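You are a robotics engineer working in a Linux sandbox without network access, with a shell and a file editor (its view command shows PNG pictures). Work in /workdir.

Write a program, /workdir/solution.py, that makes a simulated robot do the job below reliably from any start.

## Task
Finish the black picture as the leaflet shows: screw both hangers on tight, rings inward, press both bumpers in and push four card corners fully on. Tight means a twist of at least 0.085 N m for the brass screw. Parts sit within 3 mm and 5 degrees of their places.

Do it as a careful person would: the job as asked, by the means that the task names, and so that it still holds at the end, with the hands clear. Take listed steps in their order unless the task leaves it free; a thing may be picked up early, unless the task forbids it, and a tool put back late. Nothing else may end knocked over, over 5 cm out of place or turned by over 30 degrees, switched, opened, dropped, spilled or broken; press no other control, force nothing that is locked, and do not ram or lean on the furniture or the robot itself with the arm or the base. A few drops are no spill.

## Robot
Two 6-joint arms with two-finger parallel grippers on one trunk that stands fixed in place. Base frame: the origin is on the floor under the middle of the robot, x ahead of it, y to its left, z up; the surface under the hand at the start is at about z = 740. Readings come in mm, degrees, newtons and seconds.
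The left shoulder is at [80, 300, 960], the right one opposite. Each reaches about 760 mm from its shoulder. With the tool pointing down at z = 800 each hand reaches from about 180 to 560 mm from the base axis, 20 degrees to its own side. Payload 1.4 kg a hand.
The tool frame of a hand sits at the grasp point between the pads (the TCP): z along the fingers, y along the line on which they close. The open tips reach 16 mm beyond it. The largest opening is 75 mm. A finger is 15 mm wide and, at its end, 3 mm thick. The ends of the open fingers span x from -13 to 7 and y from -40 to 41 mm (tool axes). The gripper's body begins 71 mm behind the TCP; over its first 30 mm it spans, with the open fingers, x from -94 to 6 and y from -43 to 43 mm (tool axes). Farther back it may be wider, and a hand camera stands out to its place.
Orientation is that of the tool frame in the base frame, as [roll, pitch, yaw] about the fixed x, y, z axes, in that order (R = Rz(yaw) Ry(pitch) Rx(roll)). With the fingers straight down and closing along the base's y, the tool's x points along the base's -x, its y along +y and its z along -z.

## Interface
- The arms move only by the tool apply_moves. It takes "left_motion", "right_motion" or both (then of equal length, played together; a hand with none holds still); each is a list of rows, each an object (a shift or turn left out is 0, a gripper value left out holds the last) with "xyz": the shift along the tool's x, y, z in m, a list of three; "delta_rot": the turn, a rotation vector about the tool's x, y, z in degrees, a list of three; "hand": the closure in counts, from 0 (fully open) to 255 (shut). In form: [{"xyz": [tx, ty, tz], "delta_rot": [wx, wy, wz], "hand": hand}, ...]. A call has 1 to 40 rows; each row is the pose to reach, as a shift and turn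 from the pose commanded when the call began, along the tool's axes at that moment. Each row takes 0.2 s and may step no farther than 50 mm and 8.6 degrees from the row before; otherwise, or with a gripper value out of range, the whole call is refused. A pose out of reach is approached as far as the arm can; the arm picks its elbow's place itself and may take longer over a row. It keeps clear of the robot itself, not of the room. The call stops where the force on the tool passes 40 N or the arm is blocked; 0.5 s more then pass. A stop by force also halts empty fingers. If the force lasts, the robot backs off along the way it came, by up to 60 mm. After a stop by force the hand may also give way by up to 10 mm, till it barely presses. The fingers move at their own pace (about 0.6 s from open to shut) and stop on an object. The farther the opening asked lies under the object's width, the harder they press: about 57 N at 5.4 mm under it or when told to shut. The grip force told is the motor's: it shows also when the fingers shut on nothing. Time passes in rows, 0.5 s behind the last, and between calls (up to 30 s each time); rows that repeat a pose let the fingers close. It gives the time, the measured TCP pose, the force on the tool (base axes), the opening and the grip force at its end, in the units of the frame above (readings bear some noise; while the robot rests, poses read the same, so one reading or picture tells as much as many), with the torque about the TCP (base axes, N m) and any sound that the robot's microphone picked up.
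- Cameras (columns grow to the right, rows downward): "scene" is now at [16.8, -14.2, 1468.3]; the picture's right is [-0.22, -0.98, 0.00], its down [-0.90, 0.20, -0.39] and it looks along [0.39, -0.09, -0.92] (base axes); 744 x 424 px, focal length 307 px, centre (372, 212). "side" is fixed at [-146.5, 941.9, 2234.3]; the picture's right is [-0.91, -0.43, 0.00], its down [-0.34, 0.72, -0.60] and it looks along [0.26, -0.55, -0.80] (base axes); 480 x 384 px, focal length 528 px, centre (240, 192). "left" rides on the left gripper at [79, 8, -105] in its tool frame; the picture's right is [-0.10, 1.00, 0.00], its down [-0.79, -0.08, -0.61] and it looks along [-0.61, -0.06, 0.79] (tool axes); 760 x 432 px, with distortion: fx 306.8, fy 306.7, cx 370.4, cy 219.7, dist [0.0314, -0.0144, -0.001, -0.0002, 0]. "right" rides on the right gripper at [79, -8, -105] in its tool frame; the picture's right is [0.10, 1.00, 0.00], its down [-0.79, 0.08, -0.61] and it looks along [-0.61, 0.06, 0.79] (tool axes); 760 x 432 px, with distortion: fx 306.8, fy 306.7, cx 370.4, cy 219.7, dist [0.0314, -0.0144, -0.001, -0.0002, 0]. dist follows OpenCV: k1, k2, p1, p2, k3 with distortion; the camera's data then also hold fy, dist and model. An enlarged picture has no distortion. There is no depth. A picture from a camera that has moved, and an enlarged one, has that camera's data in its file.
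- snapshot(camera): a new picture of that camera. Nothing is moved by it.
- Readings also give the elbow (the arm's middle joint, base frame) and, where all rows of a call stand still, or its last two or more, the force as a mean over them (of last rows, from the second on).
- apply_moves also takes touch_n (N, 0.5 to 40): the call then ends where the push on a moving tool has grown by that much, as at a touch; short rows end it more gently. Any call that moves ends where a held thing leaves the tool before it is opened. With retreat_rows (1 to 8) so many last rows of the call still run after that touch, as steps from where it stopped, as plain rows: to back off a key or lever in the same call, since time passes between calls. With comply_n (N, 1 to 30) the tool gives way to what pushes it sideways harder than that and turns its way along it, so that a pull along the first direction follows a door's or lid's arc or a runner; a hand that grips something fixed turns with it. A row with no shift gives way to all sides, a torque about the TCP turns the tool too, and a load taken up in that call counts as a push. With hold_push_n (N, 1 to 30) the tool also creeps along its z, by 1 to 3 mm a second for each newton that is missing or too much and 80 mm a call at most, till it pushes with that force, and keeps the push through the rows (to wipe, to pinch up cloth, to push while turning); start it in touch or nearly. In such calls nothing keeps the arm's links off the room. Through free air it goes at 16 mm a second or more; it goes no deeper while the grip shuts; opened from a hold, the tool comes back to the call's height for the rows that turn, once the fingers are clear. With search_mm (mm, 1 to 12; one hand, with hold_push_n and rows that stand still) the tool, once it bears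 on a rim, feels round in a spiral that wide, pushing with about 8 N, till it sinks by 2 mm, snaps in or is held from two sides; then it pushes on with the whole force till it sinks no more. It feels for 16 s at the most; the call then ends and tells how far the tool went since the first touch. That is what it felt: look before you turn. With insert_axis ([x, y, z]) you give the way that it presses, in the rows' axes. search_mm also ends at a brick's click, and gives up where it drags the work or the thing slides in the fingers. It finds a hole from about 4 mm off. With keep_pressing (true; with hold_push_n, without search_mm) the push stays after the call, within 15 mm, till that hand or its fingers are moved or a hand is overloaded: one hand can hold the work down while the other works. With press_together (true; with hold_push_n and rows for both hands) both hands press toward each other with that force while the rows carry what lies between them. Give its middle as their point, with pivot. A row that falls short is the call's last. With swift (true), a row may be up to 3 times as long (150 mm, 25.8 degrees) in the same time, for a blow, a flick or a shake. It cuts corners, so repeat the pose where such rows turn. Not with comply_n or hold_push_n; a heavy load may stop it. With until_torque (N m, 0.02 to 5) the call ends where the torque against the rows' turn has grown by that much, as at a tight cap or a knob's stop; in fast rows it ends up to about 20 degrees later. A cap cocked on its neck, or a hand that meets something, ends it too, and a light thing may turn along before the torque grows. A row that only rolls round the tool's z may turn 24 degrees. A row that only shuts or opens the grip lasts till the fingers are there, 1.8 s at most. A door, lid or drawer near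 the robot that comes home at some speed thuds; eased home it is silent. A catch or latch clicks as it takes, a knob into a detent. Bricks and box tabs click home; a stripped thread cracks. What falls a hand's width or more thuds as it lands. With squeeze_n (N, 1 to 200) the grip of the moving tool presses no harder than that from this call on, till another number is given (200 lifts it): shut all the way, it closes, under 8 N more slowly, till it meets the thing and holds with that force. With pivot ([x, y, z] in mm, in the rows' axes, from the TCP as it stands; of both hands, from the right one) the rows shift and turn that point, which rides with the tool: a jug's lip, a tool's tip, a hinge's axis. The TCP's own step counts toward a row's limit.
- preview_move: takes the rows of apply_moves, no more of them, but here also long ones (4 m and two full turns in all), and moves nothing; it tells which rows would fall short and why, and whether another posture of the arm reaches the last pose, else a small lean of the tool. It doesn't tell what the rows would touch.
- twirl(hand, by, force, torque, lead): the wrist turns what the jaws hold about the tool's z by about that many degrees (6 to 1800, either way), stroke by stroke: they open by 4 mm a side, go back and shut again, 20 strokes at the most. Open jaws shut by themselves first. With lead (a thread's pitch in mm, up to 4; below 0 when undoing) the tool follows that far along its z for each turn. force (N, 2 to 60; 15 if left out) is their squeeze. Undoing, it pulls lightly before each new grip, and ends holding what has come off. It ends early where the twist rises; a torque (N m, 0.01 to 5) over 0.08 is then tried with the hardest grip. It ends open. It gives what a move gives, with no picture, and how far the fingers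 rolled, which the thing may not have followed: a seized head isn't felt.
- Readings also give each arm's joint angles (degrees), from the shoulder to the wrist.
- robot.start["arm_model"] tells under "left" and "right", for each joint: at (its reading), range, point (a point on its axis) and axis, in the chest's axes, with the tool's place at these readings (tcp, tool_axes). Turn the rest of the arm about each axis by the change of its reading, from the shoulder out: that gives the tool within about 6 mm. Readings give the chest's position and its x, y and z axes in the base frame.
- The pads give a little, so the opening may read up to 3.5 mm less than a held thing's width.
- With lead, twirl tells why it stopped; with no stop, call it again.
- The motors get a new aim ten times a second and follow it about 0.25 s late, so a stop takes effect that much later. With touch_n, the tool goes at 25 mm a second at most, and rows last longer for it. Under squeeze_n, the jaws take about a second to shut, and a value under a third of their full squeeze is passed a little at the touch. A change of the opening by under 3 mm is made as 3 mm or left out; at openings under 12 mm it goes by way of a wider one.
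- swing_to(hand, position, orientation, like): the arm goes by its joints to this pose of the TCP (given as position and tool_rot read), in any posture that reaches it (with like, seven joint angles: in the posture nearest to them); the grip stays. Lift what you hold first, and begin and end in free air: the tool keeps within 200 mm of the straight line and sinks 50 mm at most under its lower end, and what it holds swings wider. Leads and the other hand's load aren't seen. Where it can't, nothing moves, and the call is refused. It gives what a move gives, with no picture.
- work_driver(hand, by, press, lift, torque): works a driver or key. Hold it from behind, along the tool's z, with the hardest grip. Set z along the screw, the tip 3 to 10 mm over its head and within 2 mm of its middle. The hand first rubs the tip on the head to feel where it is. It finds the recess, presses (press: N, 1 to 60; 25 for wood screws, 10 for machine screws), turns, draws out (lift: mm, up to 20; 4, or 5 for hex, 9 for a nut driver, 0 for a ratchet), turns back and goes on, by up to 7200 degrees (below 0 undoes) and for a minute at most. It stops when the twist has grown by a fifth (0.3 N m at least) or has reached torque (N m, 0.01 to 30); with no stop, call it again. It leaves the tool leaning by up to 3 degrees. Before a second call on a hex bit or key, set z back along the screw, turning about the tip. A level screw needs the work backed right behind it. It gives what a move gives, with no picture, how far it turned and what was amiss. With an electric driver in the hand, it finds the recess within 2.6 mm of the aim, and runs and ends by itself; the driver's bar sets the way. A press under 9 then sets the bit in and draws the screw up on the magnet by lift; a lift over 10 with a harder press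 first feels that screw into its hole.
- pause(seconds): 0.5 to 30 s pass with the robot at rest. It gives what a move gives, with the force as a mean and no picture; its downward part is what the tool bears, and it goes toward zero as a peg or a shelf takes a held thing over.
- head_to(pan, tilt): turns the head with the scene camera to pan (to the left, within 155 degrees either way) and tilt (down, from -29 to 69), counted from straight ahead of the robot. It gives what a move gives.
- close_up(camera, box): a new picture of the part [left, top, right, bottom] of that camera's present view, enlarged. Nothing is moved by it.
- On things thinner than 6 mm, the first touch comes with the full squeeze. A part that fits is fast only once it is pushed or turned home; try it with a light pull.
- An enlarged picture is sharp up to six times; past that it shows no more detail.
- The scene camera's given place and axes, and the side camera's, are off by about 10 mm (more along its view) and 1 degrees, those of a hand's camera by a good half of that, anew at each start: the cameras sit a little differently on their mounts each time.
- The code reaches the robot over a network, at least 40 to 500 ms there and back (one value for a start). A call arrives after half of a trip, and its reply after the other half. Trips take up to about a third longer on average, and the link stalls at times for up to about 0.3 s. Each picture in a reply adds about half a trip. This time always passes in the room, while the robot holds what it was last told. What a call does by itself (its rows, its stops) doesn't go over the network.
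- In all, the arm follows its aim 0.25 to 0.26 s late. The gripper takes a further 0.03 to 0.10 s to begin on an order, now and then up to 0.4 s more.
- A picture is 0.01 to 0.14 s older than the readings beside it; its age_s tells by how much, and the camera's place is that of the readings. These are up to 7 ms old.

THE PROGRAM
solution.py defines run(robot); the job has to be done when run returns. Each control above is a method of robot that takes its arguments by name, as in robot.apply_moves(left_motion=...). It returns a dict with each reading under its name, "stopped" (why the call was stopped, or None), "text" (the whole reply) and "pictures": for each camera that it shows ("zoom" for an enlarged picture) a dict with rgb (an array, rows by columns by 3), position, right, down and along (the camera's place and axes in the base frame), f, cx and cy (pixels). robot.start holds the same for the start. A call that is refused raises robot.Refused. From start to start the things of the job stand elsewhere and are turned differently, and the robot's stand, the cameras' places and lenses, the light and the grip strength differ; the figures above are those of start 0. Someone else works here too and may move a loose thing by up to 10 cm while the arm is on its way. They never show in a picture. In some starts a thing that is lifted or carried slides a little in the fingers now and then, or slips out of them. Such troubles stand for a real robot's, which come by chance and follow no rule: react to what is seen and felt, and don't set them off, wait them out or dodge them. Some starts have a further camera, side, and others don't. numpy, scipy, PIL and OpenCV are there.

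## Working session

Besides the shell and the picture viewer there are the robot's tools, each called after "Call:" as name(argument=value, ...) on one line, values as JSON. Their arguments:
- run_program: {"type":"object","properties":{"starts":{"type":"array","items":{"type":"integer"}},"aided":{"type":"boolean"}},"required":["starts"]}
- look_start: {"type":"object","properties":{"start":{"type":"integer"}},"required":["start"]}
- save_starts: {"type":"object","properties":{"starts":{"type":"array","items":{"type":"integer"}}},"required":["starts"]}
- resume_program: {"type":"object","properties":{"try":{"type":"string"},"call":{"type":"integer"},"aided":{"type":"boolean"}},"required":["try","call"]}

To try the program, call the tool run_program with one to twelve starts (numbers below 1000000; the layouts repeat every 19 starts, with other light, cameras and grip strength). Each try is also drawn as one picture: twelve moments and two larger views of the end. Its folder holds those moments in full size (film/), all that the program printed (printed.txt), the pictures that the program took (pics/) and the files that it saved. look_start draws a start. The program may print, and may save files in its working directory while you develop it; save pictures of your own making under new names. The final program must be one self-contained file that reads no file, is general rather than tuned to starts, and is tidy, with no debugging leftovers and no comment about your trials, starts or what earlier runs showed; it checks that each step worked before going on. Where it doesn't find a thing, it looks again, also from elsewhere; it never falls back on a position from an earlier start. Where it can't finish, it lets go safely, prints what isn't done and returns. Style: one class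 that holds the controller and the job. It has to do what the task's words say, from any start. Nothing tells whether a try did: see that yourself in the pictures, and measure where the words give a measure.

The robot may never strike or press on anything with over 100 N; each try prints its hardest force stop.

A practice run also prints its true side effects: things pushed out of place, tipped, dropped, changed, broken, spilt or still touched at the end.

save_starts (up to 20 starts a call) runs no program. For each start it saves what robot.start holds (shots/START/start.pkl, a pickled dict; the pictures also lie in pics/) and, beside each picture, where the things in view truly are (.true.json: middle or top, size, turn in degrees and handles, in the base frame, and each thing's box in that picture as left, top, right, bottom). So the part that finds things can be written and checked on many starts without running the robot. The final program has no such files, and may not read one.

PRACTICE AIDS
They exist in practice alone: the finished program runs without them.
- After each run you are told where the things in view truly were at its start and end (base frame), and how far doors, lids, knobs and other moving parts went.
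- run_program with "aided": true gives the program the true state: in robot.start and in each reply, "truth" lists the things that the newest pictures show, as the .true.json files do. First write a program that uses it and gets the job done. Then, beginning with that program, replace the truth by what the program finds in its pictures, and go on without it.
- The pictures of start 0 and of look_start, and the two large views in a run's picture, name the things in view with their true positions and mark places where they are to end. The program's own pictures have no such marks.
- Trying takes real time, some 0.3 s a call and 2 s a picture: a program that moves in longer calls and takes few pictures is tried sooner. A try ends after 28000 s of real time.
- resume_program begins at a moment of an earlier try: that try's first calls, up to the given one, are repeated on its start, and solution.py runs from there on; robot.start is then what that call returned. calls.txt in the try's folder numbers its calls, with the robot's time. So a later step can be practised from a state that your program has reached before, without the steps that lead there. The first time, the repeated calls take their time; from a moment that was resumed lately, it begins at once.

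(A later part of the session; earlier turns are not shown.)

Call:
run_program(starts=[165,134,138,142,145,147,148,149], aided=true)

```text
start 165: the program ran to its end; ended at 1603 s after 862 calls; force stops 0; side effects: hang bumper0 on the floor; picture: runs/055_start165/film.png
truly, at the start (base frame, mm): corner protector middle [327.0, 182.0, 754.0], turned -175.0 degrees; corner protector middle [336.0, 82.0, 754.0], turned -175.0 degrees; corner protector middle [451.0, 93.0, 754.0], turned -175.0 degrees; corner protector middle [442.0, 192.0, 754.0], turned -175.0 degrees; strap hanger middle [318.0, -468.0, 762.0], turned 34.0 degrees; strap hanger middle [513.0, -421.0, 762.0], turned -16.0 degrees; brass screw middle [292.0, -417.0, 759.0], turned -151.0 degrees; wall bumper middle [260.0, -451.0, 748.0], turned 76.0 degrees; brass screw middle [449.0, -433.0, 759.0], turned 23.0 degrees; wall bumper middle [335.0, -366.0, 748.0], turned 67.0 degrees; electric cross screwdriver middle [487.0, -509.0, 910.0], turned -88.0 degrees; black picture frame middle [400.0, -166.0, 813.0], turned -90.0 degrees; way bar (green end pushed in: it drives in; red: o middle [482.0, -509.0, 859.0], slid to 5.0 (shut -5.0, open 5.0); picture cradle middle [400.0, -166.0, 777.0], turned -90.0 degrees; corner board middle [389.0, 137.0, 745.0], turned -85.0 degrees; hanger board middle [401.0, -482.0, 748.0], turned -88.0 degrees
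truly, at the end (base frame, mm): corner protector middle [300.0, -89.0, 813.0], turned -91.0 degrees; corner protector middle [501.0, -92.0, 813.0], turned 179.0 degrees; corner protector middle [499.0, -244.0, 813.0], turned 89.0 degrees; corner protector middle [297.0, -240.0, 813.0], turned -1.0 degrees; strap hanger middle [435.0, -91.0, 835.0], turned -91.0 degrees; strap hanger middle [433.0, -243.0, 835.0], turned 89.0 degrees; brass screw middle [436.0, -82.0, 821.0], turned -69.0 degrees; brass screw middle [433.0, -252.0, 821.0], turned 147.0 degrees; wall bumper middle [290.0, -134.0, 826.0], turned 124.0 degrees; electric cross screwdriver middle [485.0, -508.0, 910.0], turned -90.0 degrees; hanger board middle [401.0, -482.0, 748.0], turned -88.0 degrees; black picture frame middle [399.0, -166.0, 813.0], turned -91.0 degrees; tool block middle [487.0, -510.0, 786.0], turned -88.0 degrees; picture cradle middle [399.0, -166.0, 777.0], turned -90.0 degrees
truly, parts that move: way bar (green end pushed in: it drives in; red: o slides from -5 (shut) to 5 (open) mm: 5 at the start, 5 to 5 on the way, 5 at the end; electric cross screwdriver shaft turns from 0 (shut) to 360 (open) degrees: -0 at the start, -4577.6 to 0.1 on the way, -4577.6 at the end

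start 134: the program ran to its end; ended at 1278 s after 764 calls; force stops 0; side effects: none; picture: runs/055_start134/film.png
truly, at the start (base frame, mm): corner protector middle [418.0, 298.0, 754.0], turned 178.0 degrees; corner protector middle [415.0, 198.0, 754.0], turned 178.0 degrees; corner protector middle [531.0, 194.0, 754.0], turned 178.0 degrees; corner protector middle [534.0, 294.0, 754.0], turned 178.0 degrees; strap hanger middle [349.0, -331.0, 751.0], turned -7.0 degrees; strap hanger middle [432.0, -417.0, 762.0], turned -158.0 degrees; brass screw middle [555.0, -303.0, 759.0], turned 163.0 degrees; wall bumper middle [483.0, -404.0, 759.0], turned 84.0 degrees; corner board middle [475.0, 246.0, 745.0], turned -92.0 degrees; electric cross screwdriver middle [572.0, -413.0, 910.0], turned -96.0 degrees; way bar (green end pushed in: it drives in; red: o middle [567.0, -413.0, 859.0], slid to 5.0 (shut -5.0, open 5.0); hanger board middle [491.0, -375.0, 748.0], turned -96.0 degrees; electric cross screwdriver shaft middle [572.0, -414.0, 806.0], turned to -0.0 degrees (shut 0.0, open 360.0); tool block middle [572.0, -414.0, 786.0], turned -96.0 degrees
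truly, at the end (base frame, mm): corner protector middle [582.0, 7.0, 813.0], turned 179.0 degrees; corner protector middle [379.0, -142.0, 813.0], turned -1.0 degrees; corner protector middle [381.0, 10.0, 813.0], turned -1.0 degrees; corner protector middle [580.0, -145.0, 813.0], turned 89.0 degrees; strap hanger middle [514.0, -144.0, 835.0], turned 91.0 degrees; strap hanger middle [516.0, 8.0, 835.0], turned -91.0 degrees; brass screw middle [517.0, 17.0, 821.0], turned -168.0 degrees; wall bumper middle [371.0, -36.0, 826.0], turned -175.0 degrees; brass screw middle [514.0, -153.0, 821.0], turned -76.0 degrees; wall bumper middle [370.0, -96.0, 826.0], turned 64.0 degrees; electric cross screwdriver middle [573.0, -416.0, 910.0], turned -96.0 degrees; hanger board middle [491.0, -375.0, 748.0], turned -96.0 degrees
truly, parts that move: way bar (green end pushed in: it drives in; red: o slides from -5 (shut) to 5 (open) mm: 5 at the start, 5 to 5 on the way, 5 at the end; electric cross screwdriver shaft turns from 0 (shut) to 360 (open) degrees: -0 at the start, -4513.2 to -0 on the way, -4512.8 at the end

start 138: the program ran to its end; ended at 1164 s after 764 calls; force stops 0; side effects: none; picture: runs/055_start138/film.png
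truly, at the start (base frame, mm): corner protector middle [498.0, 294.0, 754.0], turned 177.0 degrees; corner protector middle [493.0, 195.0, 754.0], turned 177.0 degrees; corner protector middle [609.0, 189.0, 754.0], turned 177.0 degrees; corner protector middle [614.0, 289.0, 754.0], turned 177.0 degrees; strap hanger middle [385.0, -353.0, 751.0], turned 156.0 degrees; strap hanger middle [480.0, -432.0, 762.0], turned -90.0 degrees; brass screw middle [572.0, -299.0, 759.0], turned -37.0 degrees; wall bumper middle [445.0, -346.0, 759.0], turned -121.0 degrees; brass screw middle [498.0, -364.0, 759.0], turned -97.0 degrees; wall bumper middle [453.0, -477.0, 759.0], turned -49.0 degrees; electric cross screwdriver middle [639.0, -426.0, 910.0], turned -90.0 degrees; corner board middle [554.0, 242.0, 745.0], turned -93.0 degrees; hanger board middle [555.0, -397.0, 748.0], turned -90.0 degrees; way bar (green end pushed in: it drives in; red: o middle [635.0, -427.0, 859.0], slid to 5.0 (shut -5.0, open 5.0)
truly, at the end (base frame, mm): corner protector middle [610.0, -141.0, 813.0], turned 180.0 degrees; corner protector middle [408.0, 12.0, 813.0], turned 0.0 degrees; corner protector middle [408.0, -140.0, 813.0], turned 90.0 degrees; corner protector middle [610.0, 11.0, 813.0], turned -90.0 degrees; strap hanger middle [544.0, -139.0, 835.0], turned 89.0 degrees; strap hanger middle [544.0, 10.0, 835.0], turned -90.0 degrees; brass screw middle [544.0, -150.0, 821.0], turned -32.0 degrees; wall bumper middle [399.0, -94.0, 826.0], turned -72.0 degrees; brass screw middle [544.0, 20.0, 821.0], turned -82.0 degrees; wall bumper middle [399.0, -34.0, 826.0], turned 42.0 degrees
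truly, parts that move: way bar (green end pushed in: it drives in; red: o slides from -5 (shut) to 5 (open) mm: 5 at the start, 5 to 5 on the way, 5 at the end; electric cross screwdriver shaft turns from 0 (shut) to 360 (open) degrees: 0 at the start, -4577 to 0 on the way, -4577 at the end

start 142: the program ran to its end; ended at 1514 s after 843 calls; force stops 0; side effects: none; picture: runs/055_start142/film.png
truly, at the start (base frame, mm): corner protector middle [458.0, 308.0, 754.0], turned 173.0 degrees; corner protector middle [446.0, 208.0, 754.0], turned 173.0 degrees; corner protector middle [561.0, 194.0, 754.0], turned 173.0 degrees; corner protector middle [573.0, 293.0, 754.0], turned 173.0 degrees; strap hanger middle [444.0, -359.0, 762.0], turned -37.0 degrees; strap hanger middle [428.0, -434.0, 762.0], turned -56.0 degrees; brass screw middle [597.0, -284.0, 759.0], turned 158.0 degrees; wall bumper middle [603.0, -333.0, 759.0], turned 106.0 degrees; brass screw middle [390.0, -341.0, 759.0], turned 162.0 degrees; wall bumper middle [387.0, -304.0, 759.0], turned -77.0 degrees; electric cross screwdriver middle [573.0, -418.0, 910.0], turned -91.0 degrees; black picture frame middle [500.0, -66.0, 813.0], turned -90.0 degrees; hanger board middle [489.0, -387.0, 748.0], turned -91.0 degrees; picture cradle middle [500.0, -66.0, 777.0], turned -90.0 degrees; tool block middle [573.0, -419.0, 786.0], turned -91.0 degrees; corner board middle [510.0, 251.0, 745.0], turned -97.0 degrees
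truly, at the end (base frame, mm): corner protector middle [585.0, 9.0, 813.0], turned 179.0 degrees; corner protector middle [380.0, -138.0, 813.0], turned -1.0 degrees; corner protector middle [384.0, 13.0, 813.0], turned -1.0 degrees; corner protector middle [582.0, -143.0, 813.0], turned 179.0 degrees; strap hanger middle [517.0, -141.0, 835.0], turned 88.0 degrees; strap hanger middle [520.0, 11.0, 835.0], turned -90.0 degrees; brass screw middle [547.0, -340.0, 754.0], turned 140.0 degrees; wall bumper middle [372.0, -92.0, 826.0], turned -29.0 degrees; brass screw middle [516.0, -151.0, 821.0], turned -167.0 degrees; wall bumper middle [373.0, -32.0, 826.0], turned -42.0 degrees; hanger board middle [489.0, -387.0, 748.0], turned -91.0 degrees; electric cross screwdriver middle [573.0, -419.0, 910.0], turned -90.0 degrees
truly, parts that move: way bar (green end pushed in: it drives in; red: o slides from -5 (shut) to 5 (open) mm: 5 at the start, 5 to 5 on the way, 5 at the end; electric cross screwdriver shaft turns from 0 (shut) to 360 (open) degrees: -0 at the start, -2264.9 to -0 on the way, -2264.9 at the end

start 145: the program ran to its end; ended at 1398 s after 786 calls; force stops 0; side effects: none; picture: runs/055_start145/film.png
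truly, at the start (base frame, mm): corner protector middle [343.0, 294.0, 754.0], turned 174.0 degrees; corner protector middle [333.0, 194.0, 754.0], turned 174.0 degrees; corner protector middle [448.0, 182.0, 754.0], turned 174.0 degrees; corner protector middle [458.0, 282.0, 754.0], turned 174.0 degrees; strap hanger middle [238.0, -404.0, 751.0], turned 81.0 degrees; strap hanger middle [309.0, -445.0, 762.0], turned 104.0 degrees; brass screw middle [347.0, -461.0, 759.0], turned -130.0 degrees; wall bumper middle [353.0, -419.0, 759.0], turned -36.0 degrees; brass screw middle [439.0, -331.0, 759.0], turned 93.0 degrees; wall bumper middle [413.0, -517.0, 748.0], turned -47.0 degrees; electric cross screwdriver middle [480.0, -410.0, 910.0], turned -90.0 degrees; corner board middle [395.0, 238.0, 745.0], turned -96.0 degrees; hanger board middle [395.0, -381.0, 748.0], turned -90.0 degrees; black picture frame middle [400.0, -66.0, 813.0], turned -90.0 degrees; tool block middle [480.0, -411.0, 786.0], turned -90.0 degrees; picture cradle middle [400.0, -66.0, 777.0], turned -90.0 degrees
truly, at the end (base frame, mm): corner protector middle [299.0, -141.0, 813.0], turned 0.0 degrees; corner protector middle [300.0, 10.0, 813.0], turned -90.0 degrees; corner protector middle [501.0, -142.0, 813.0], turned 90.0 degrees; corner protector middle [501.0, 9.0, 813.0], turned 180.0 degrees; strap hanger middle [435.0, -142.0, 835.0], turned 90.0 degrees; strap hanger middle [435.0, 9.0, 835.0], turned -90.0 degrees; brass screw middle [435.0, 19.0, 821.0], turned -67.0 degrees; wall bumper middle [290.0, -95.0, 826.0], turned 93.0 degrees; brass screw middle [435.0, -151.0, 821.0], turned -77.0 degrees; wall bumper middle [290.0, -35.0, 826.0], turned 59.0 degrees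; electric cross screwdriver middle [479.0, -413.0, 910.0], turned -90.0 degrees; way bar (green end pushed in: it drives in; red: o middle [474.0, -412.0, 859.0], slid to 5.0 (shut -5.0, open 5.0); hanger board middle [395.0, -381.0, 748.0], turned -90.0 degrees; electric cross screwdriver shaft middle [480.0, -411.0, 806.0], turned to -4515.4 degrees (shut 0.0, open 360.0); tool block middle [480.0, -411.0, 786.0], turned -90.0 degrees; corner board middle [395.0, 238.0, 745.0], turned -96.0 degrees
truly, parts that move: way bar (green end pushed in: it drives in; red: o slides from -5 (shut) to 5 (open) mm: 5 at the start, 5 to 5 on the way, 5 at the end; electric cross screwdriver shaft turns from 0 (shut) to 360 (open) degrees: -0 at the start, -4515.4 to -0 on the way, -4515.4 at the end

start 147: the program ran to its end; ended at 1105 s after 715 calls; force stops 0; side effects: none; picture: runs/055_start147/film.png
truly, at the start (base frame, mm): corner protector middle [359.0, 337.0, 754.0], turned -177.0 degrees; corner protector middle [364.0, 237.0, 754.0], turned -177.0 degrees; corner protector middle [480.0, 243.0, 754.0], turned -177.0 degrees; corner protector middle [475.0, 343.0, 754.0], turned -177.0 degrees; strap hanger middle [323.0, -346.0, 762.0], turned -15.0 degrees; strap hanger middle [377.0, -356.0, 762.0], turned -176.0 degrees; brass screw middle [465.0, -250.0, 759.0], turned -142.0 degrees; wall bumper middle [480.0, -346.0, 759.0], turned -104.0 degrees; brass screw middle [492.0, -298.0, 759.0], turned 115.0 degrees; wall bumper middle [433.0, -258.0, 759.0], turned -103.0 degrees; black picture frame middle [450.0, -16.0, 813.0], turned -90.0 degrees; electric cross screwdriver middle [539.0, -376.0, 910.0], turned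 -91.0 degrees; picture cradle middle [450.0, -16.0, 777.0], turned -90.0 degrees; way bar (green end pushed in: it drives in; red: o middle [534.0, -376.0, 859.0], slid to 5.0 (shut -5.0, open 5.0); hanger board middle [455.0, -346.0, 748.0], turned -91.0 degrees; electric cross screwdriver shaft middle [539.0, -377.0, 806.0], turned to -0.0 degrees (shut 0.0, open 360.0)
truly, at the end (base frame, mm): corner protector middle [551.0, -92.0, 813.0], turned -180.0 degrees; corner protector middle [349.0, -92.0, 813.0], turned 90.0 degrees; corner protector middle [349.0, 59.0, 813.0], turned 0.0 degrees; corner protector middle [551.0, 60.0, 813.0], turned -90.0 degrees; strap hanger middle [486.0, -92.0, 835.0], turned 90.0 degrees; strap hanger middle [485.0, 59.0, 835.0], turned -92.0 degrees; brass screw middle [485.0, 69.0, 821.0], turned -128.0 degrees; wall bumper middle [340.0, 14.0, 826.0], turned 155.0 degrees; brass screw middle [485.0, -101.0, 821.0], turned 120.0 degrees; wall bumper middle [340.0, -46.0, 826.0], turned -155.0 degrees; electric cross screwdriver middle [540.0, -378.0, 910.0], turned -91.0 degrees; hanger board middle [455.0, -346.0, 748.0], turned -91.0 degrees; corner board middle [420.0, 290.0, 745.0], turned -87.0 degrees; way bar (green end pushed in: it drives in; red: o middle [534.0, -377.0, 860.0], slid to 5.0 (shut -5.0, open 5.0)
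truly, parts that move: way bar (green end pushed in: it drives in; red: o slides from -5 (shut) to 5 (open) mm: 5 at the start, 5 to 5 on the way, 5 at the end; electric cross screwdriver shaft turns from 0 (shut) to 360 (open) degrees: -0 at the start, -4507.7 to -0 on the way, -4507.6 at the end

start 148: the program ran to its end; ended at 1181 s after 773 calls; force stops 0; side effects: none; picture: runs/055_start148/film.png
truly, at the start (base frame, mm): corner protector middle [433.0, 243.0, 754.0], turned -176.0 degrees; corner protector middle [440.0, 143.0, 754.0], turned -176.0 degrees; corner protector middle [556.0, 151.0, 754.0], turned -176.0 degrees; corner protector middle [549.0, 251.0, 754.0], turned -176.0 degrees; strap hanger middle [345.0, -409.0, 751.0], turned -126.0 degrees; strap hanger middle [344.0, -470.0, 751.0], turned 161.0 degrees; brass screw middle [603.0, -324.0, 759.0], turned 179.0 degrees; wall bumper middle [543.0, -377.0, 759.0], turned -121.0 degrees; brass screw middle [609.0, -382.0, 759.0], turned 0.0 degrees; wall bumper middle [435.0, -520.0, 759.0], turned 11.0 degrees; corner board middle [494.0, 197.0, 745.0], turned -86.0 degrees; electric cross screwdriver middle [580.0, -460.0, 910.0], turned -90.0 degrees; way bar (green end pushed in: it drives in; red: o middle [575.0, -460.0, 859.0], slid to 5.0 (shut -5.0, open 5.0); hanger board middle [495.0, -431.0, 748.0], turned -90.0 degrees; electric cross screwdriver shaft middle [580.0, -461.0, 806.0], turned to -0.0 degrees (shut 0.0, open 360.0); tool block middle [580.0, -461.0, 786.0], turned -90.0 degrees
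truly, at the end (base frame, mm): corner protector middle [582.0, -190.0, 813.0], turned 90.0 degrees; corner protector middle [582.0, -39.0, 813.0], turned -180.0 degrees; corner protector middle [380.0, -190.0, 813.0], turned 0.0 degrees; corner protector middle [380.0, -39.0, 813.0], turned 0.0 degrees; strap hanger middle [516.0, -190.0, 835.0], turned 91.0 degrees; strap hanger middle [516.0, -38.0, 835.0], turned -91.0 degrees; brass screw middle [516.0, -199.0, 821.0], turned -147.0 degrees; wall bumper middle [371.0, -84.0, 826.0], turned -141.0 degrees; brass screw middle [516.0, -29.0, 821.0], turned -10.0 degrees; wall bumper middle [371.0, -144.0, 826.0], turned 50.0 degrees; hanger board middle [495.0, -431.0, 748.0], turned -90.0 degrees
truly, parts that move: way bar (green end pushed in: it drives in; red: o slides from -5 (shut) to 5 (open) mm: 5 at the start, 5 to 5 on the way, 5 at the end; electric cross screwdriver shaft turns from 0 (shut) to 360 (open) degrees: -0 at the start, -4484.9 to -0 on the way, -4484.9 at the end

start 149: the program ran to its end; ended at 1856 s after 1102 calls; force stops 0; side effects: none; picture: runs/055_start149/film.png
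truly, at the start (base frame, mm): corner protector middle [317.0, 339.0, 754.0], turned -178.0 degrees; corner protector middle [321.0, 239.0, 754.0], turned -178.0 degrees; corner protector middle [437.0, 244.0, 754.0], turned -178.0 degrees; corner protector middle [433.0, 344.0, 754.0], turned -178.0 degrees; strap hanger middle [336.0, -332.0, 762.0], turned -147.0 degrees; strap hanger middle [239.0, -348.0, 751.0], turned -80.0 degrees; brass screw middle [276.0, -263.0, 759.0], turned -114.0 degrees; wall bumper middle [273.0, -300.0, 759.0], turned 82.0 degrees; brass screw middle [281.0, -332.0, 759.0], turned 164.0 degrees; wall bumper middle [340.0, -197.0, 748.0], turned -4.0 degrees; black picture frame middle [400.0, -16.0, 813.0], turned -90.0 degrees; electric cross screwdriver middle [480.0, -360.0, 910.0], turned -90.0 degrees; picture cradle middle [400.0, -16.0, 777.0], turned -90.0 degrees; way bar (green end pushed in: it drives in; red: o middle [475.0, -360.0, 859.0], slid to 5.0 (shut -5.0, open 5.0); hanger board middle [395.0, -331.0, 748.0], turned -90.0 degrees; electric cross screwdriver shaft middle [480.0, -360.0, 806.0], turned to -0.0 degrees (shut 0.0, open 360.0)
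truly, at the end (base frame, mm): corner protector middle [501.0, 60.0, 813.0], turned -90.0 degrees; corner protector middle [501.0, -92.0, 813.0], turned 180.0 degrees; corner protector middle [299.0, -92.0, 813.0], turned 90.0 degrees; corner protector middle [299.0, 60.0, 813.0], turned -90.0 degrees; strap hanger middle [435.0, 59.0, 835.0], turned -92.0 degrees; strap hanger middle [435.0, -92.0, 835.0], turned 90.0 degrees; wall bumper middle [273.0, -311.0, 758.0], turned 53.0 degrees; brass screw middle [435.0, -101.0, 821.0], turned -85.0 degrees; wall bumper middle [290.0, -46.0, 826.0], turned 143.0 degrees; electric cross screwdriver middle [481.0, -361.0, 910.0], turned -90.0 degrees; way bar (green end pushed in: it drives in; red: o middle [475.0, -361.0, 859.0], slid to 5.0 (shut -5.0, open 5.0); hanger board middle [395.0, -331.0, 748.0], turned -90.0 degrees; corner board middle [377.0, 291.0, 745.0], turned -88.0 degrees; electric cross screwdriver shaft middle [480.0, -361.0, 806.0], turned to -4442.5 degrees (shut 0.0, open 360.0); tool block middle [480.0, -361.0, 786.0], turned -90.0 degrees
truly, parts that move: way bar (green end pushed in: it drives in; red: o slides from -5 (shut) to 5 (open) mm: 5 at the start, 5 to 5 on the way, 5 at the end; electric cross screwdriver shaft turns from 0 (shut) to 360 (open) degrees: -0 at the start, -4442.6 to -0 on the way, -4442.5 at the end
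```

```bash
cd /workdir; sed -i 's/v\[-1\]\[:3\])>2 /v[-1][:3])>2.6 /' ov; ./ov 055 | grep -v "FINAL.*screw.*-9.45"
```

```text
--- runs/055_start134
483:The picture is finished.
505:wall 2008.531506061554 cpu 162.821920506 views 289
--- runs/055_start138
128:right screw: injected drop
487:The picture is finished.
509:wall 1916.295607328415 cpu 124.527852151 views 296
--- runs/055_start142
38:cradle: the cradle did not slide
50:left screw: the fingers do not get to the hanger
91:left screw: the screw is not where it was
110:left screw: the fingers do not get to the screw
124:left screw: the screw is not where it was
416:upper right corner: the corner does not go on
531:Not done: left screw
553:wall 2281.2267932891846 cpu 139.16766188 views 327
   FINAL left hanger [ 0.25 1.07 -0.02 0.21 0.08 2.53] 0	 TRUE [ 1.65 2.65 -0.3 ] yaw -90.0 tilt 0
   FINAL left screw [ 39.64 -351.85 -69.87 69.83 -40.58 -0. ] 4	 TRUE [ 0.48 -169.39 -10. ] yaw -167.0 tilt 0
--- runs/055_start145
254:left bumper: injected drop
372:left bumper: the bumper's stem does not go in
564:The picture is finished.
586:wall 2346.375696182251 cpu 191.867894683 views 344
--- runs/055_start147
131:right screw: the hanger is not seen in the hand
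170:right screw: injected drop
495:The picture is finished.
517:wall 1818.0405235290527 cpu 103.916781696 views 294
   FINAL left hanger [-0.05 -0.24 0.01 0.72 0.09 -2.77] 0	 TRUE [ 0. 0. -0.3] yaw -92.0 tilt 0
--- runs/055_start148
323:right bumper: injected drop
493:The picture is finished.
515:wall 1883.1663792133331 cpu 108.176884974 views 295
--- runs/055_start149
390:left bumper: the bumper's stem does not go in
409:left bumper: the bumper is not seen in the hand
428:left bumper: the bumper is not seen in the hand
545:left bumper: the bumper's stem does not go in
568:right bumper: the bumper is not where it was
579:right bumper: the fingers do not get to the bumper
608:right bumper: injected drop
787:Not done: left bumper
809:wall 3152.0021409988403 cpu 255.449995289 views 486
   FINAL left bumper [ -22.54 -319.94 -59.78 56.66 69.65 0. ] 4	 TRUE [ 0. -59. 0.2] yaw 143.0 tilt 0
--- runs/055_start165
113:right screw: the hanger is not where it was
359:right bumper: injected drop
365:right bumper: the bumper is not where it was
374:right bumper: the bumper is not where it was
386:right bumper: the bumper is not where it was
537:Not done: right bumper
559:wall 2379.0366678237915 cpu 233.235392056 views 376
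   FINAL right bumper None 4	 TRUE [ 0.46 60.09 0.2 ] yaw 124.0 tilt 0
```

```bash
cd /workdir && ./ov 055; ./lg 055_start149 370 600
```

```text
--- runs/055_start134
483:The picture is finished.
505:wall 2008.531506061554 cpu 162.821920506 views 289
   FINAL left screw [ 0. 0. -9.45 0. 0. -0. ] 0	 TRUE [ 1. 0. -10.] yaw -168.0 tilt 0
   FINAL right screw [ 0. 0. -9.45 0. 0. -0. ] 0	 TRUE [ -2. 0. -10.] yaw -76.0 tilt 0
--- runs/055_start138
128:right screw: injected drop
487:The picture is finished.
509:wall 1916.295607328415 cpu 124.527852151 views 296
   FINAL left screw [ 0. -0. -9.45 0. 0. 0. ] 0	 TRUE [ 0. 0. -10.] yaw -82.0 tilt 0
   FINAL right screw [ 0. -0. -9.45 0. 0. 0. ] 1	 TRUE [ 0. 0. -10.] yaw -32.0 tilt 0
--- runs/055_start142
38:cradle: the cradle did not slide
50:left screw: the fingers do not get to the hanger
91:left screw: the screw is not where it was
110:left screw: the fingers do not get to the screw
124:left screw: the screw is not where it was
416:upper right corner: the corner does not go on
531:Not done: left screw
553:wall 2281.2267932891846 cpu 139.16766188 views 327
   FINAL left hanger [ 0.25 1.07 -0.02 0.21 0.08 2.53] 0	 TRUE [ 1.65 2.65 -0.3 ] yaw -90.0 tilt 0
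   FINAL left screw [ 39.64 -351.85 -69.87 69.83 -40.58 -0. ] 4	 TRUE [ 0.48 -169.39 -10. ] yaw -167.0 tilt 0
   FINAL right screw [ 0. 0. -9.45 0. 0. -0. ] 0	 TRUE [ 0.48 0.61 -10. ] yaw -167.0 tilt 0
--- runs/055_start145
254:left bumper: injected drop
372:left bumper: the bumper's stem does not go in
564:The picture is finished.
586:wall 2346.375696182251 cpu 191.867894683 views 344
   FINAL left screw [-0. -0. -9.45 0. 0. 0. ] 0	 TRUE [ 0. 1. -10.] yaw -67.0 tilt 0
   FINAL right screw [-0. -0. -9.45 0. 0. 0. ] 0	 TRUE [ 0. 1. -10.] yaw -77.0 tilt 0
--- runs/055_start147
131:right screw: the hanger is not seen in the hand
170:right screw: injected drop
495:The picture is finished.
517:wall 1818.0405235290527 cpu 103.916781696 views 294
   FINAL left hanger [-0.05 -0.24 0.01 0.72 0.09 -2.77] 0	 TRUE [ 0. 0. -0.3] yaw -92.0 tilt 0
   FINAL left screw [ 0. -0. -9.45 0. 0. 0. ] 0	 TRUE [ 0. 0. -10.] yaw -128.0 tilt 0
   FINAL right screw [-0. 0. -9.45 0. 0. -0. ] 2	 TRUE [ 0. 0. -10.] yaw 120.0 tilt 0
--- runs/055_start148
323:right bumper: injected drop
493:The picture is finished.
515:wall 1883.1663792133331 cpu 108.176884974 views 295
   FINAL left screw [-0. -0. -9.45 0. 0. 0. ] 0	 TRUE [ 0. 1. -10.] yaw -10.0 tilt 0
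   FINAL right screw [-0. 0. -9.45 0. 0. 0. ] 0	 TRUE [ 0. 1. -10.] yaw -147.0 tilt 0
--- runs/055_start149
390:left bumper: the bumper's stem does not go in
409:left bumper: the bumper is not seen in the hand
428:left bumper: the bumper is not seen in the hand
545:left bumper: the bumper's stem does not go in
568:right bumper: the bumper is not where it was
579:right bumper: the fingers do not get to the bumper
608:right bumper: injected drop
787:Not done: left bumper
809:wall 3152.0021409988403 cpu 255.449995289 views 486
   FINAL left screw [ 0. 0. -9.45 0. 0. 0. ] 0	 TRUE [ 0. 1. -10.] yaw -179.0 tilt 0
   FINAL right screw [ 0. 0. -9.45 0. 0. 0. ] 0	 TRUE [ 0. 1. -10.] yaw -85.0 tilt 0
   FINAL left bumper [ -22.54 -319.94 -59.78 56.66 69.65 0. ] 4	 TRUE [ 0. -59. 0.2] yaw 143.0 tilt 0
--- runs/055_start165
113:right screw: the hanger is not where it was
359:right bumper: injected drop
365:right bumper: the bumper is not where it was
374:right bumper: the bumper is not where it was
386:right bumper: the bumper is not where it was
537:Not done: right bumper
559:wall 2379.0366678237915 cpu 233.235392056 views 376
   FINAL left screw [ 0. 0. -9.45 0. 0. 0. ] 0	 TRUE [ 0.53 -0.37 -10. ] yaw -69.0 tilt 0
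   FINAL right screw [ 0. 0. -9.45 0. 0. 0. ] 1	 TRUE [ 0.5 -0.39 -10. ] yaw 147.0 tilt 0
   FINAL right bumper None 4	 TRUE [ 0.46 60.09 0.2 ] yaw 124.0 tilt 0
rubbed [1.1 2.1 1] 2 TRUE [1.4 2.1 7.2] yaw 84.0 tilt 1
rubbed [1.3 0.6 0.2] 3.5 TRUE [1.4 1.1 6.2] yaw 83.0 tilt 1
swoop [0.6 0.1 2.9] # 442
swoop [0 0.3 -1.2] # 444
tried [0.1 -0.2 -0.9] [-0.4 -0.6 0] TRUE [0.5 0.1 5.2] yaw 83.0 tilt 1
rubbed [-0.5 -0.6 -0.1] 0 TRUE [0.5 0.1 5.2] yaw 83.0 tilt 1
rubbed [-0.3 1.3 0.8] 2 TRUE [0.4 2.1 6.2] yaw 83.0 tilt 1
rubbed [0.2 -0.9 0.1] 3.5 TRUE [0.5 -0.9 5.2] yaw 83.0 tilt 1
left bumper: the bumper's stem does not go in
SEAT lower left corner [0.6 0.6 0.1 1] False v 234 TRUE [17.3 177.8 -59] yaw -178.0 tilt 90
396:STEP fit_bumper left bumper # 466 724.2
397:move left bumper right 15 -75.0 0.09 # 466 724.2
picture [0 0 0 0 0 0] 0.0 0.0 v 242
swoop [1.4 0.4 4.2] # 485
picture [0 0 0 0 0 0] 0.0 0.0 v 243
swoop [2.6 0 -1.6] # 487
held [0 0 0.1 0 0.2 0] 0.19 0.19 0.7 13.7 v 244
left bumper: the bumper is not seen in the hand
SEAT lower left corner [0.6 0.6 0.1 1] False v 246 TRUE [17.3 177.8 -59] yaw -178.0 tilt 90
415:STEP fit_bumper left bumper # 498 790.0
416:move left bumper right 15 -75.0 0.09 # 498 790.0
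picture [0 0 0 0 0 0] 0.0 0.0 v 254
swoop [3.1 -1.2 3] # 517
picture [0 0 0 0 0 0] 0.0 0.0 v 255
swoop [0.7 0.1 -1.4] # 519
held [0.1 0 0.1 0 -0.3 0] 0.18 0.18 0.67 13.7 v 256
left bumper: the bumper is not seen in the hand
SEAT lower left corner [0.6 0.6 0.1 1] False v 258 TRUE [17.3 177.8 -59] yaw -178.0 tilt 90
434:STEP fit_bumper left bumper # 530 854.2
435:move left bumper right 15 -70.0 0.07 # 530 854.2
picture [0 0 0 0 0 0] 0.0 0.0 v 266
swoop [-0.3 -2.9 0.7] # 551
picture [0 0 0 0 0 0] 0.0 0.0 v 267
swoop [0.9 0.6 -0.7] # 553
held [0 0 0 0.1 0.2 0] 0.27 0.27 0.67 13.7 v 268
picture [0 0 0 0 0 0] 0.0 0.0 v 269
gauge [0.8 0.7 -0.7]
picture [0 0 0 0 0 0] 0.0 0.0 v 270
swoop [0.5 -0.6 3.6] # 557
picture [0 0 0 0 0 0] 0.0 0.0 v 271
swoop [1.5 -0.2 1.6] # 559
picture [0 0 0 0 0 0] 0.0 0.0 v 272
swoop [1 1.6 -0.3] # 561
held [-0.4 -0.1 -0.3 0.1 0 0] 0.36 0.36 0.69 13.7 v 273
picture [0 0 0 0 0 0] 0.0 0.0 v 274
tried [0.9 1.5 0.2] [0.6 0.7 0] TRUE [-0.5 -2.9 6.2] yaw -129.0 tilt 0
held [0 -0.1 0 0.2 -0.3 -0.1] 0.44 0.44 0.67 13.7 v 275
picture [0 0 0 0 0 0] 0.0 0.0 v 276
rubbed [0 0 -0.1] 0 TRUE [-1.5 -3.9 6.2] yaw -129.0 tilt 0
held [0 0.1 0 -0.1 -0.6 0.1] 0.39 0.39 0.69 13.7 v 277
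picture [0 0 0 0 0 0] 0.0 0.0 v 278
rubbed [-0.2 -0.6 0.1] 2 TRUE [-1.4 -4.9 6.2] yaw -129.0 tilt 0
held [0 0 0 0.2 -0.1 -0.1] 0.4 0.4 0.67 13.7 v 279
picture [0 0 0 0 0 0] 0.0 0.0 v 280
rubbed [-0.5 -0.3 0.1] 3.5 TRUE [-1.5 -3.9 6.2] yaw -129.0 tilt 1
picture [0 0 0 0 0 0] 0.0 0.0 v 281
swoop [1.1 2.4 0] # 575
held [0 0 0 0.1 0.1 -0.1] 0.39 0.39 0.69 13.7 v 282
picture [0 0 0 0 0 0] 0.0 0.0 v 283
tried [0.7 2 0] [0.6 1.9 0] TRUE [-1.5 -1.9 6.2] yaw -130.0 tilt 1
held [0 -0.1 0 0.2 0 -0.1] 0.37 0.37 0.69 13.7 v 284
picture [0 0 0 0 0 0] 0.0 0.0 v 285
rubbed [-0.3 1.4 0.2] 0 TRUE [-1.5 -2.9 6.2] yaw -130.0 tilt 1
held [0 0 0 0.1 0 -0.1] 0.41 0.41 0.69 13.7 v 286
picture [0 0 0 0 0 0] 0.0 0.0 v 287
rubbed [-0.3 -1.2 0] 2 TRUE [-2.5 -5 6.2] yaw -130.0 tilt 1
held [0 -0.1 0 -0.2 0 0.1] 0.44 0.44 0.67 13.7 v 288
picture [0 0 0 0 0 0] 0.0 0.0 v 289
rubbed [-0.7 -0.9 0] 3.5 TRUE [-2.5 -5 6.2] yaw -130.0 tilt 1
picture [0 0 0 0 0 0] 0.0 0.0 v 290
swoop [1.4 1 3.8] # 589
picture [0 0 0 0 0 0] 0.0 0.0 v 291
swoop [0.3 0.6 -0.1] # 591
held [0.1 0 -0.1 0.5 1.5 -1.3] 0.38 SLID 0.51 0.67 13.7 v 292
picture [0 0 0 0 0 0] 0.0 0.0 v 293
tried [-0.4 -0.8 -0.1] [-0.1 -0.2 0] TRUE [-2.5 -5 6.2] yaw -130.0 tilt 1
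held [0 -0.1 -0.1 0.2 0 -0.1] 0.48 0.48 0.67 13.7 v 294
picture [0 0 0 0 0 0] 0.0 0.0 v 295
rubbed [-1 0.5 0] 0 TRUE [-2.5 -5 6.2] yaw -131.0 tilt 1
held [0 0.1 0 -0.1 0.4 0] 0.48 0.48 0.67 13.7 v 296
picture [0 0 0 0 0 0] 0.0 0.0 v 297
rubbed [-1.6 -0.8 0.1] 2 TRUE [-3.4 -6 6.2] yaw -131.0 tilt 1
picture [0 0 0 0 0 0] 0.0 0.0 v 299
rubbed [-0.3 -0.6 0.2] 3.5 TRUE [-2.5 -5 6.2] yaw -131.0 tilt 1
picture [0 0 0 0 0 0] 0.0 0.0 v 300
swoop [-0.4 -1.5 3.9] # 605
picture [0 0 0 0 0 0] 0.0 0.0 v 301
swoop [1.4 0.4 2.5] # 607
picture [0 0 0 0 0 0] 0.0 0.0 v 302
swoop [1.9 1.9 0.1] # 609
held [0 0.1 0 -0.1 -0.1 0] 0.39 0.39 0.67 13.7 v 303
picture [0 0 0 0 0 0] 0.0 0.0 v 304
tried [1.2 0.6 0.1] [1 0.2 0] TRUE [-0.5 -3.9 6.2] yaw -131.0 tilt 2
held [0 0.1 0 0 -0.4 0] 0.42 0.42 0.67 13.7 v 305
picture [0 0 0 0 0 0] 0.0 0.0 v 306
rubbed [0.6 -0.1 0.1] 0 TRUE [-1.5 -3.9 6.2] yaw -132.0 tilt 2
held [0 0 0 -0.1 0 0] 0.43 0.43 0.67 13.7 v 307
picture [0 0 0 0 0 0] 0.0 0.0 v 308
rubbed [-0.3 -0.3 0.1] 2 TRUE [-1.5 -3.9 6.2] yaw -132.0 tilt 2
held [0 0.1 0 -0.1 0 0.1] 0.43 0.43 0.67 13.7 v 309
picture [0 0 0 0 0 0] 0.0 0.0 v 310
rubbed [0.2 -0.8 0.1] 3.5 TRUE [-1.4 -4.9 6.2] yaw -132.0 tilt 2
picture [0 0 0 0 0 0] 0.0 0.0 v 311
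swoop [1.6 1.4 0.3] # 623
held [0 -0.1 0 0.2 -0.4 -0.1] 0.44 0.44 0.67 13.7 v 312
picture [0 0 0 0 0 0] 0.0 0.0 v 313
tried [0.6 0 0.3] [-0.1 -1.2 0] TRUE [-1.4 -4.9 6.2] yaw -133.0 tilt 2
held [0 0 0 0 0.1 0] 0.42 0.42 0.67 13.7 v 314
picture [0 0 0 0 0 0] 0.0 0.0 v 315
rubbed [0.1 -0.8 -0.1] 0 TRUE [-1.5 -3.9 6.2] yaw -133.0 tilt 2
held [0.6 0 -0.8 -0.6 0.6 0.9] 0.38 SLID 0.48 0.69 13.7 v 316
picture [0 0 0 0 0 0] 0.0 0.0 v 317
rubbed [-1.1 -1 -0.2] 2 TRUE [-1.5 -3.9 6.2] yaw -133.0 tilt 2
held [-0.1 0 -0.1 0.2 -0.1 -0.2] 0.44 0.44 0.67 13.7 v 318
picture [0 0 0 0 0 0] 0.0 0.0 v 319
rubbed [0.3 0.8 -0.4] 3.5 TRUE [-0.5 -1.9 6.2] yaw -133.0 tilt 2
picture [0 0 0 0 0 0] 0.0 0.0 v 320
swoop [-0.1 -0.5 2.6] # 637
picture [0 0 0 0 0 0] 0.0 0.0 v 321
swoop [2.1 1 0] # 639
held [0 -0.1 0 0.3 -0.5 -0.2] 0.39 0.39 0.67 13.7 v 322
picture [0 0 0 0 0 0] 0.0 0.0 v 323
tried [1.1 0.3 0] [1.1 0.4 0] TRUE [-0.5 -3.9 6.2] yaw -133.0 tilt 1
held [0 -0.1 0 0.1 0.1 -0.1] 0.42 0.42 0.69 13.7 v 324
picture [0 0 0 0 0 0] 0.0 0.0 v 325
rubbed [0.8 -0.2 0.1] 0 TRUE [-1.5 -3.9 6.2] yaw -134.0 tilt 2
held [0 0 0 0.3 -0.2 -0.2] 0.4 0.4 0.67 13.7 v 326
picture [0 0 0 0 0 0] 0.0 0.0 v 327
rubbed [0.1 0 0.1] 2 TRUE [-1.5 -3.9 6.2] yaw -134.0 tilt 2
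held [0 0 0 0 0.1 0] 0.44 0.44 0.67 13.7 v 328
picture [0 0 0 0 0 0] 0.0 0.0 v 329
rubbed [0.5 0 -0.1] 3.5 TRUE [-1.5 -3.9 6.2] yaw -134.0 tilt 2
left bumper: the bumper's stem does not go in
SEAT lower left corner [0.6 0.6 0.1 1] False v 331 TRUE [17.3 177.8 -59] yaw -178.0 tilt 90
551:STEP fit_bumper right bumper # 661 1058.6
552:move right bumper right 15 210.0 0.38 relay # 661 1058.6
held [-0.6 0 0.3 -0.8 2 0.2] 0.68 SLID 0.77 0.56 13.3 v 338
559:move right bumper left 15 55.0 0.99 relay # 678 1102.1
held [-0.1 0 -1.2 -0.2 2.7 0.3] 0.33 SLID 0.53 0.76 13.3 v 342
566:move right bumper right 15 0.0 1.18 # 699 1156.4
first right bumper [7 -3.5 6.2 62 72.6 -60.3] 0.02 v 344
right bumper: the bumper is not where it was
examine [364.6 -85.1 831] [('bumper', np.float64(-1.0), np.float64(0.94)), ('bumper', np.float64(-1.0), np.float64(0.94)), ('bumper', np.float64(-1.0), np.float64(0.94)), ('bumper', np.float
573:STEP fit_bumper right bumper # 707 1181.1
574:move right bumper left 15 210.0 0.42 relay # 707 1181.1
again 2.89
right bumper: the fingers do not get to the bumper
review right bumper [1.8 -1.3 0 0 0 12.3] 0.84 1.0 v 353
SEAT lower right corner [0.6 0.6 0.1 1] False v 354 TRUE [17.3 329.3 -59] yaw -178.0 tilt 90
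586:STEP fit_bumper right bumper # 740 1245.7
587:move right bumper left 15 -145.0 0.12 relay # 740 1245.7
first right bumper [-3 0.6 4.8 0.1 0.3 -11] 0.95 v 355
held [-1.1 -0.1 0.3 0.9 5.8 1.4] 0.6 SLID 0.78 0.67 13.3 v 358
594:move right bumper right 15 50.0 0.64 relay # 763 1292.8
```

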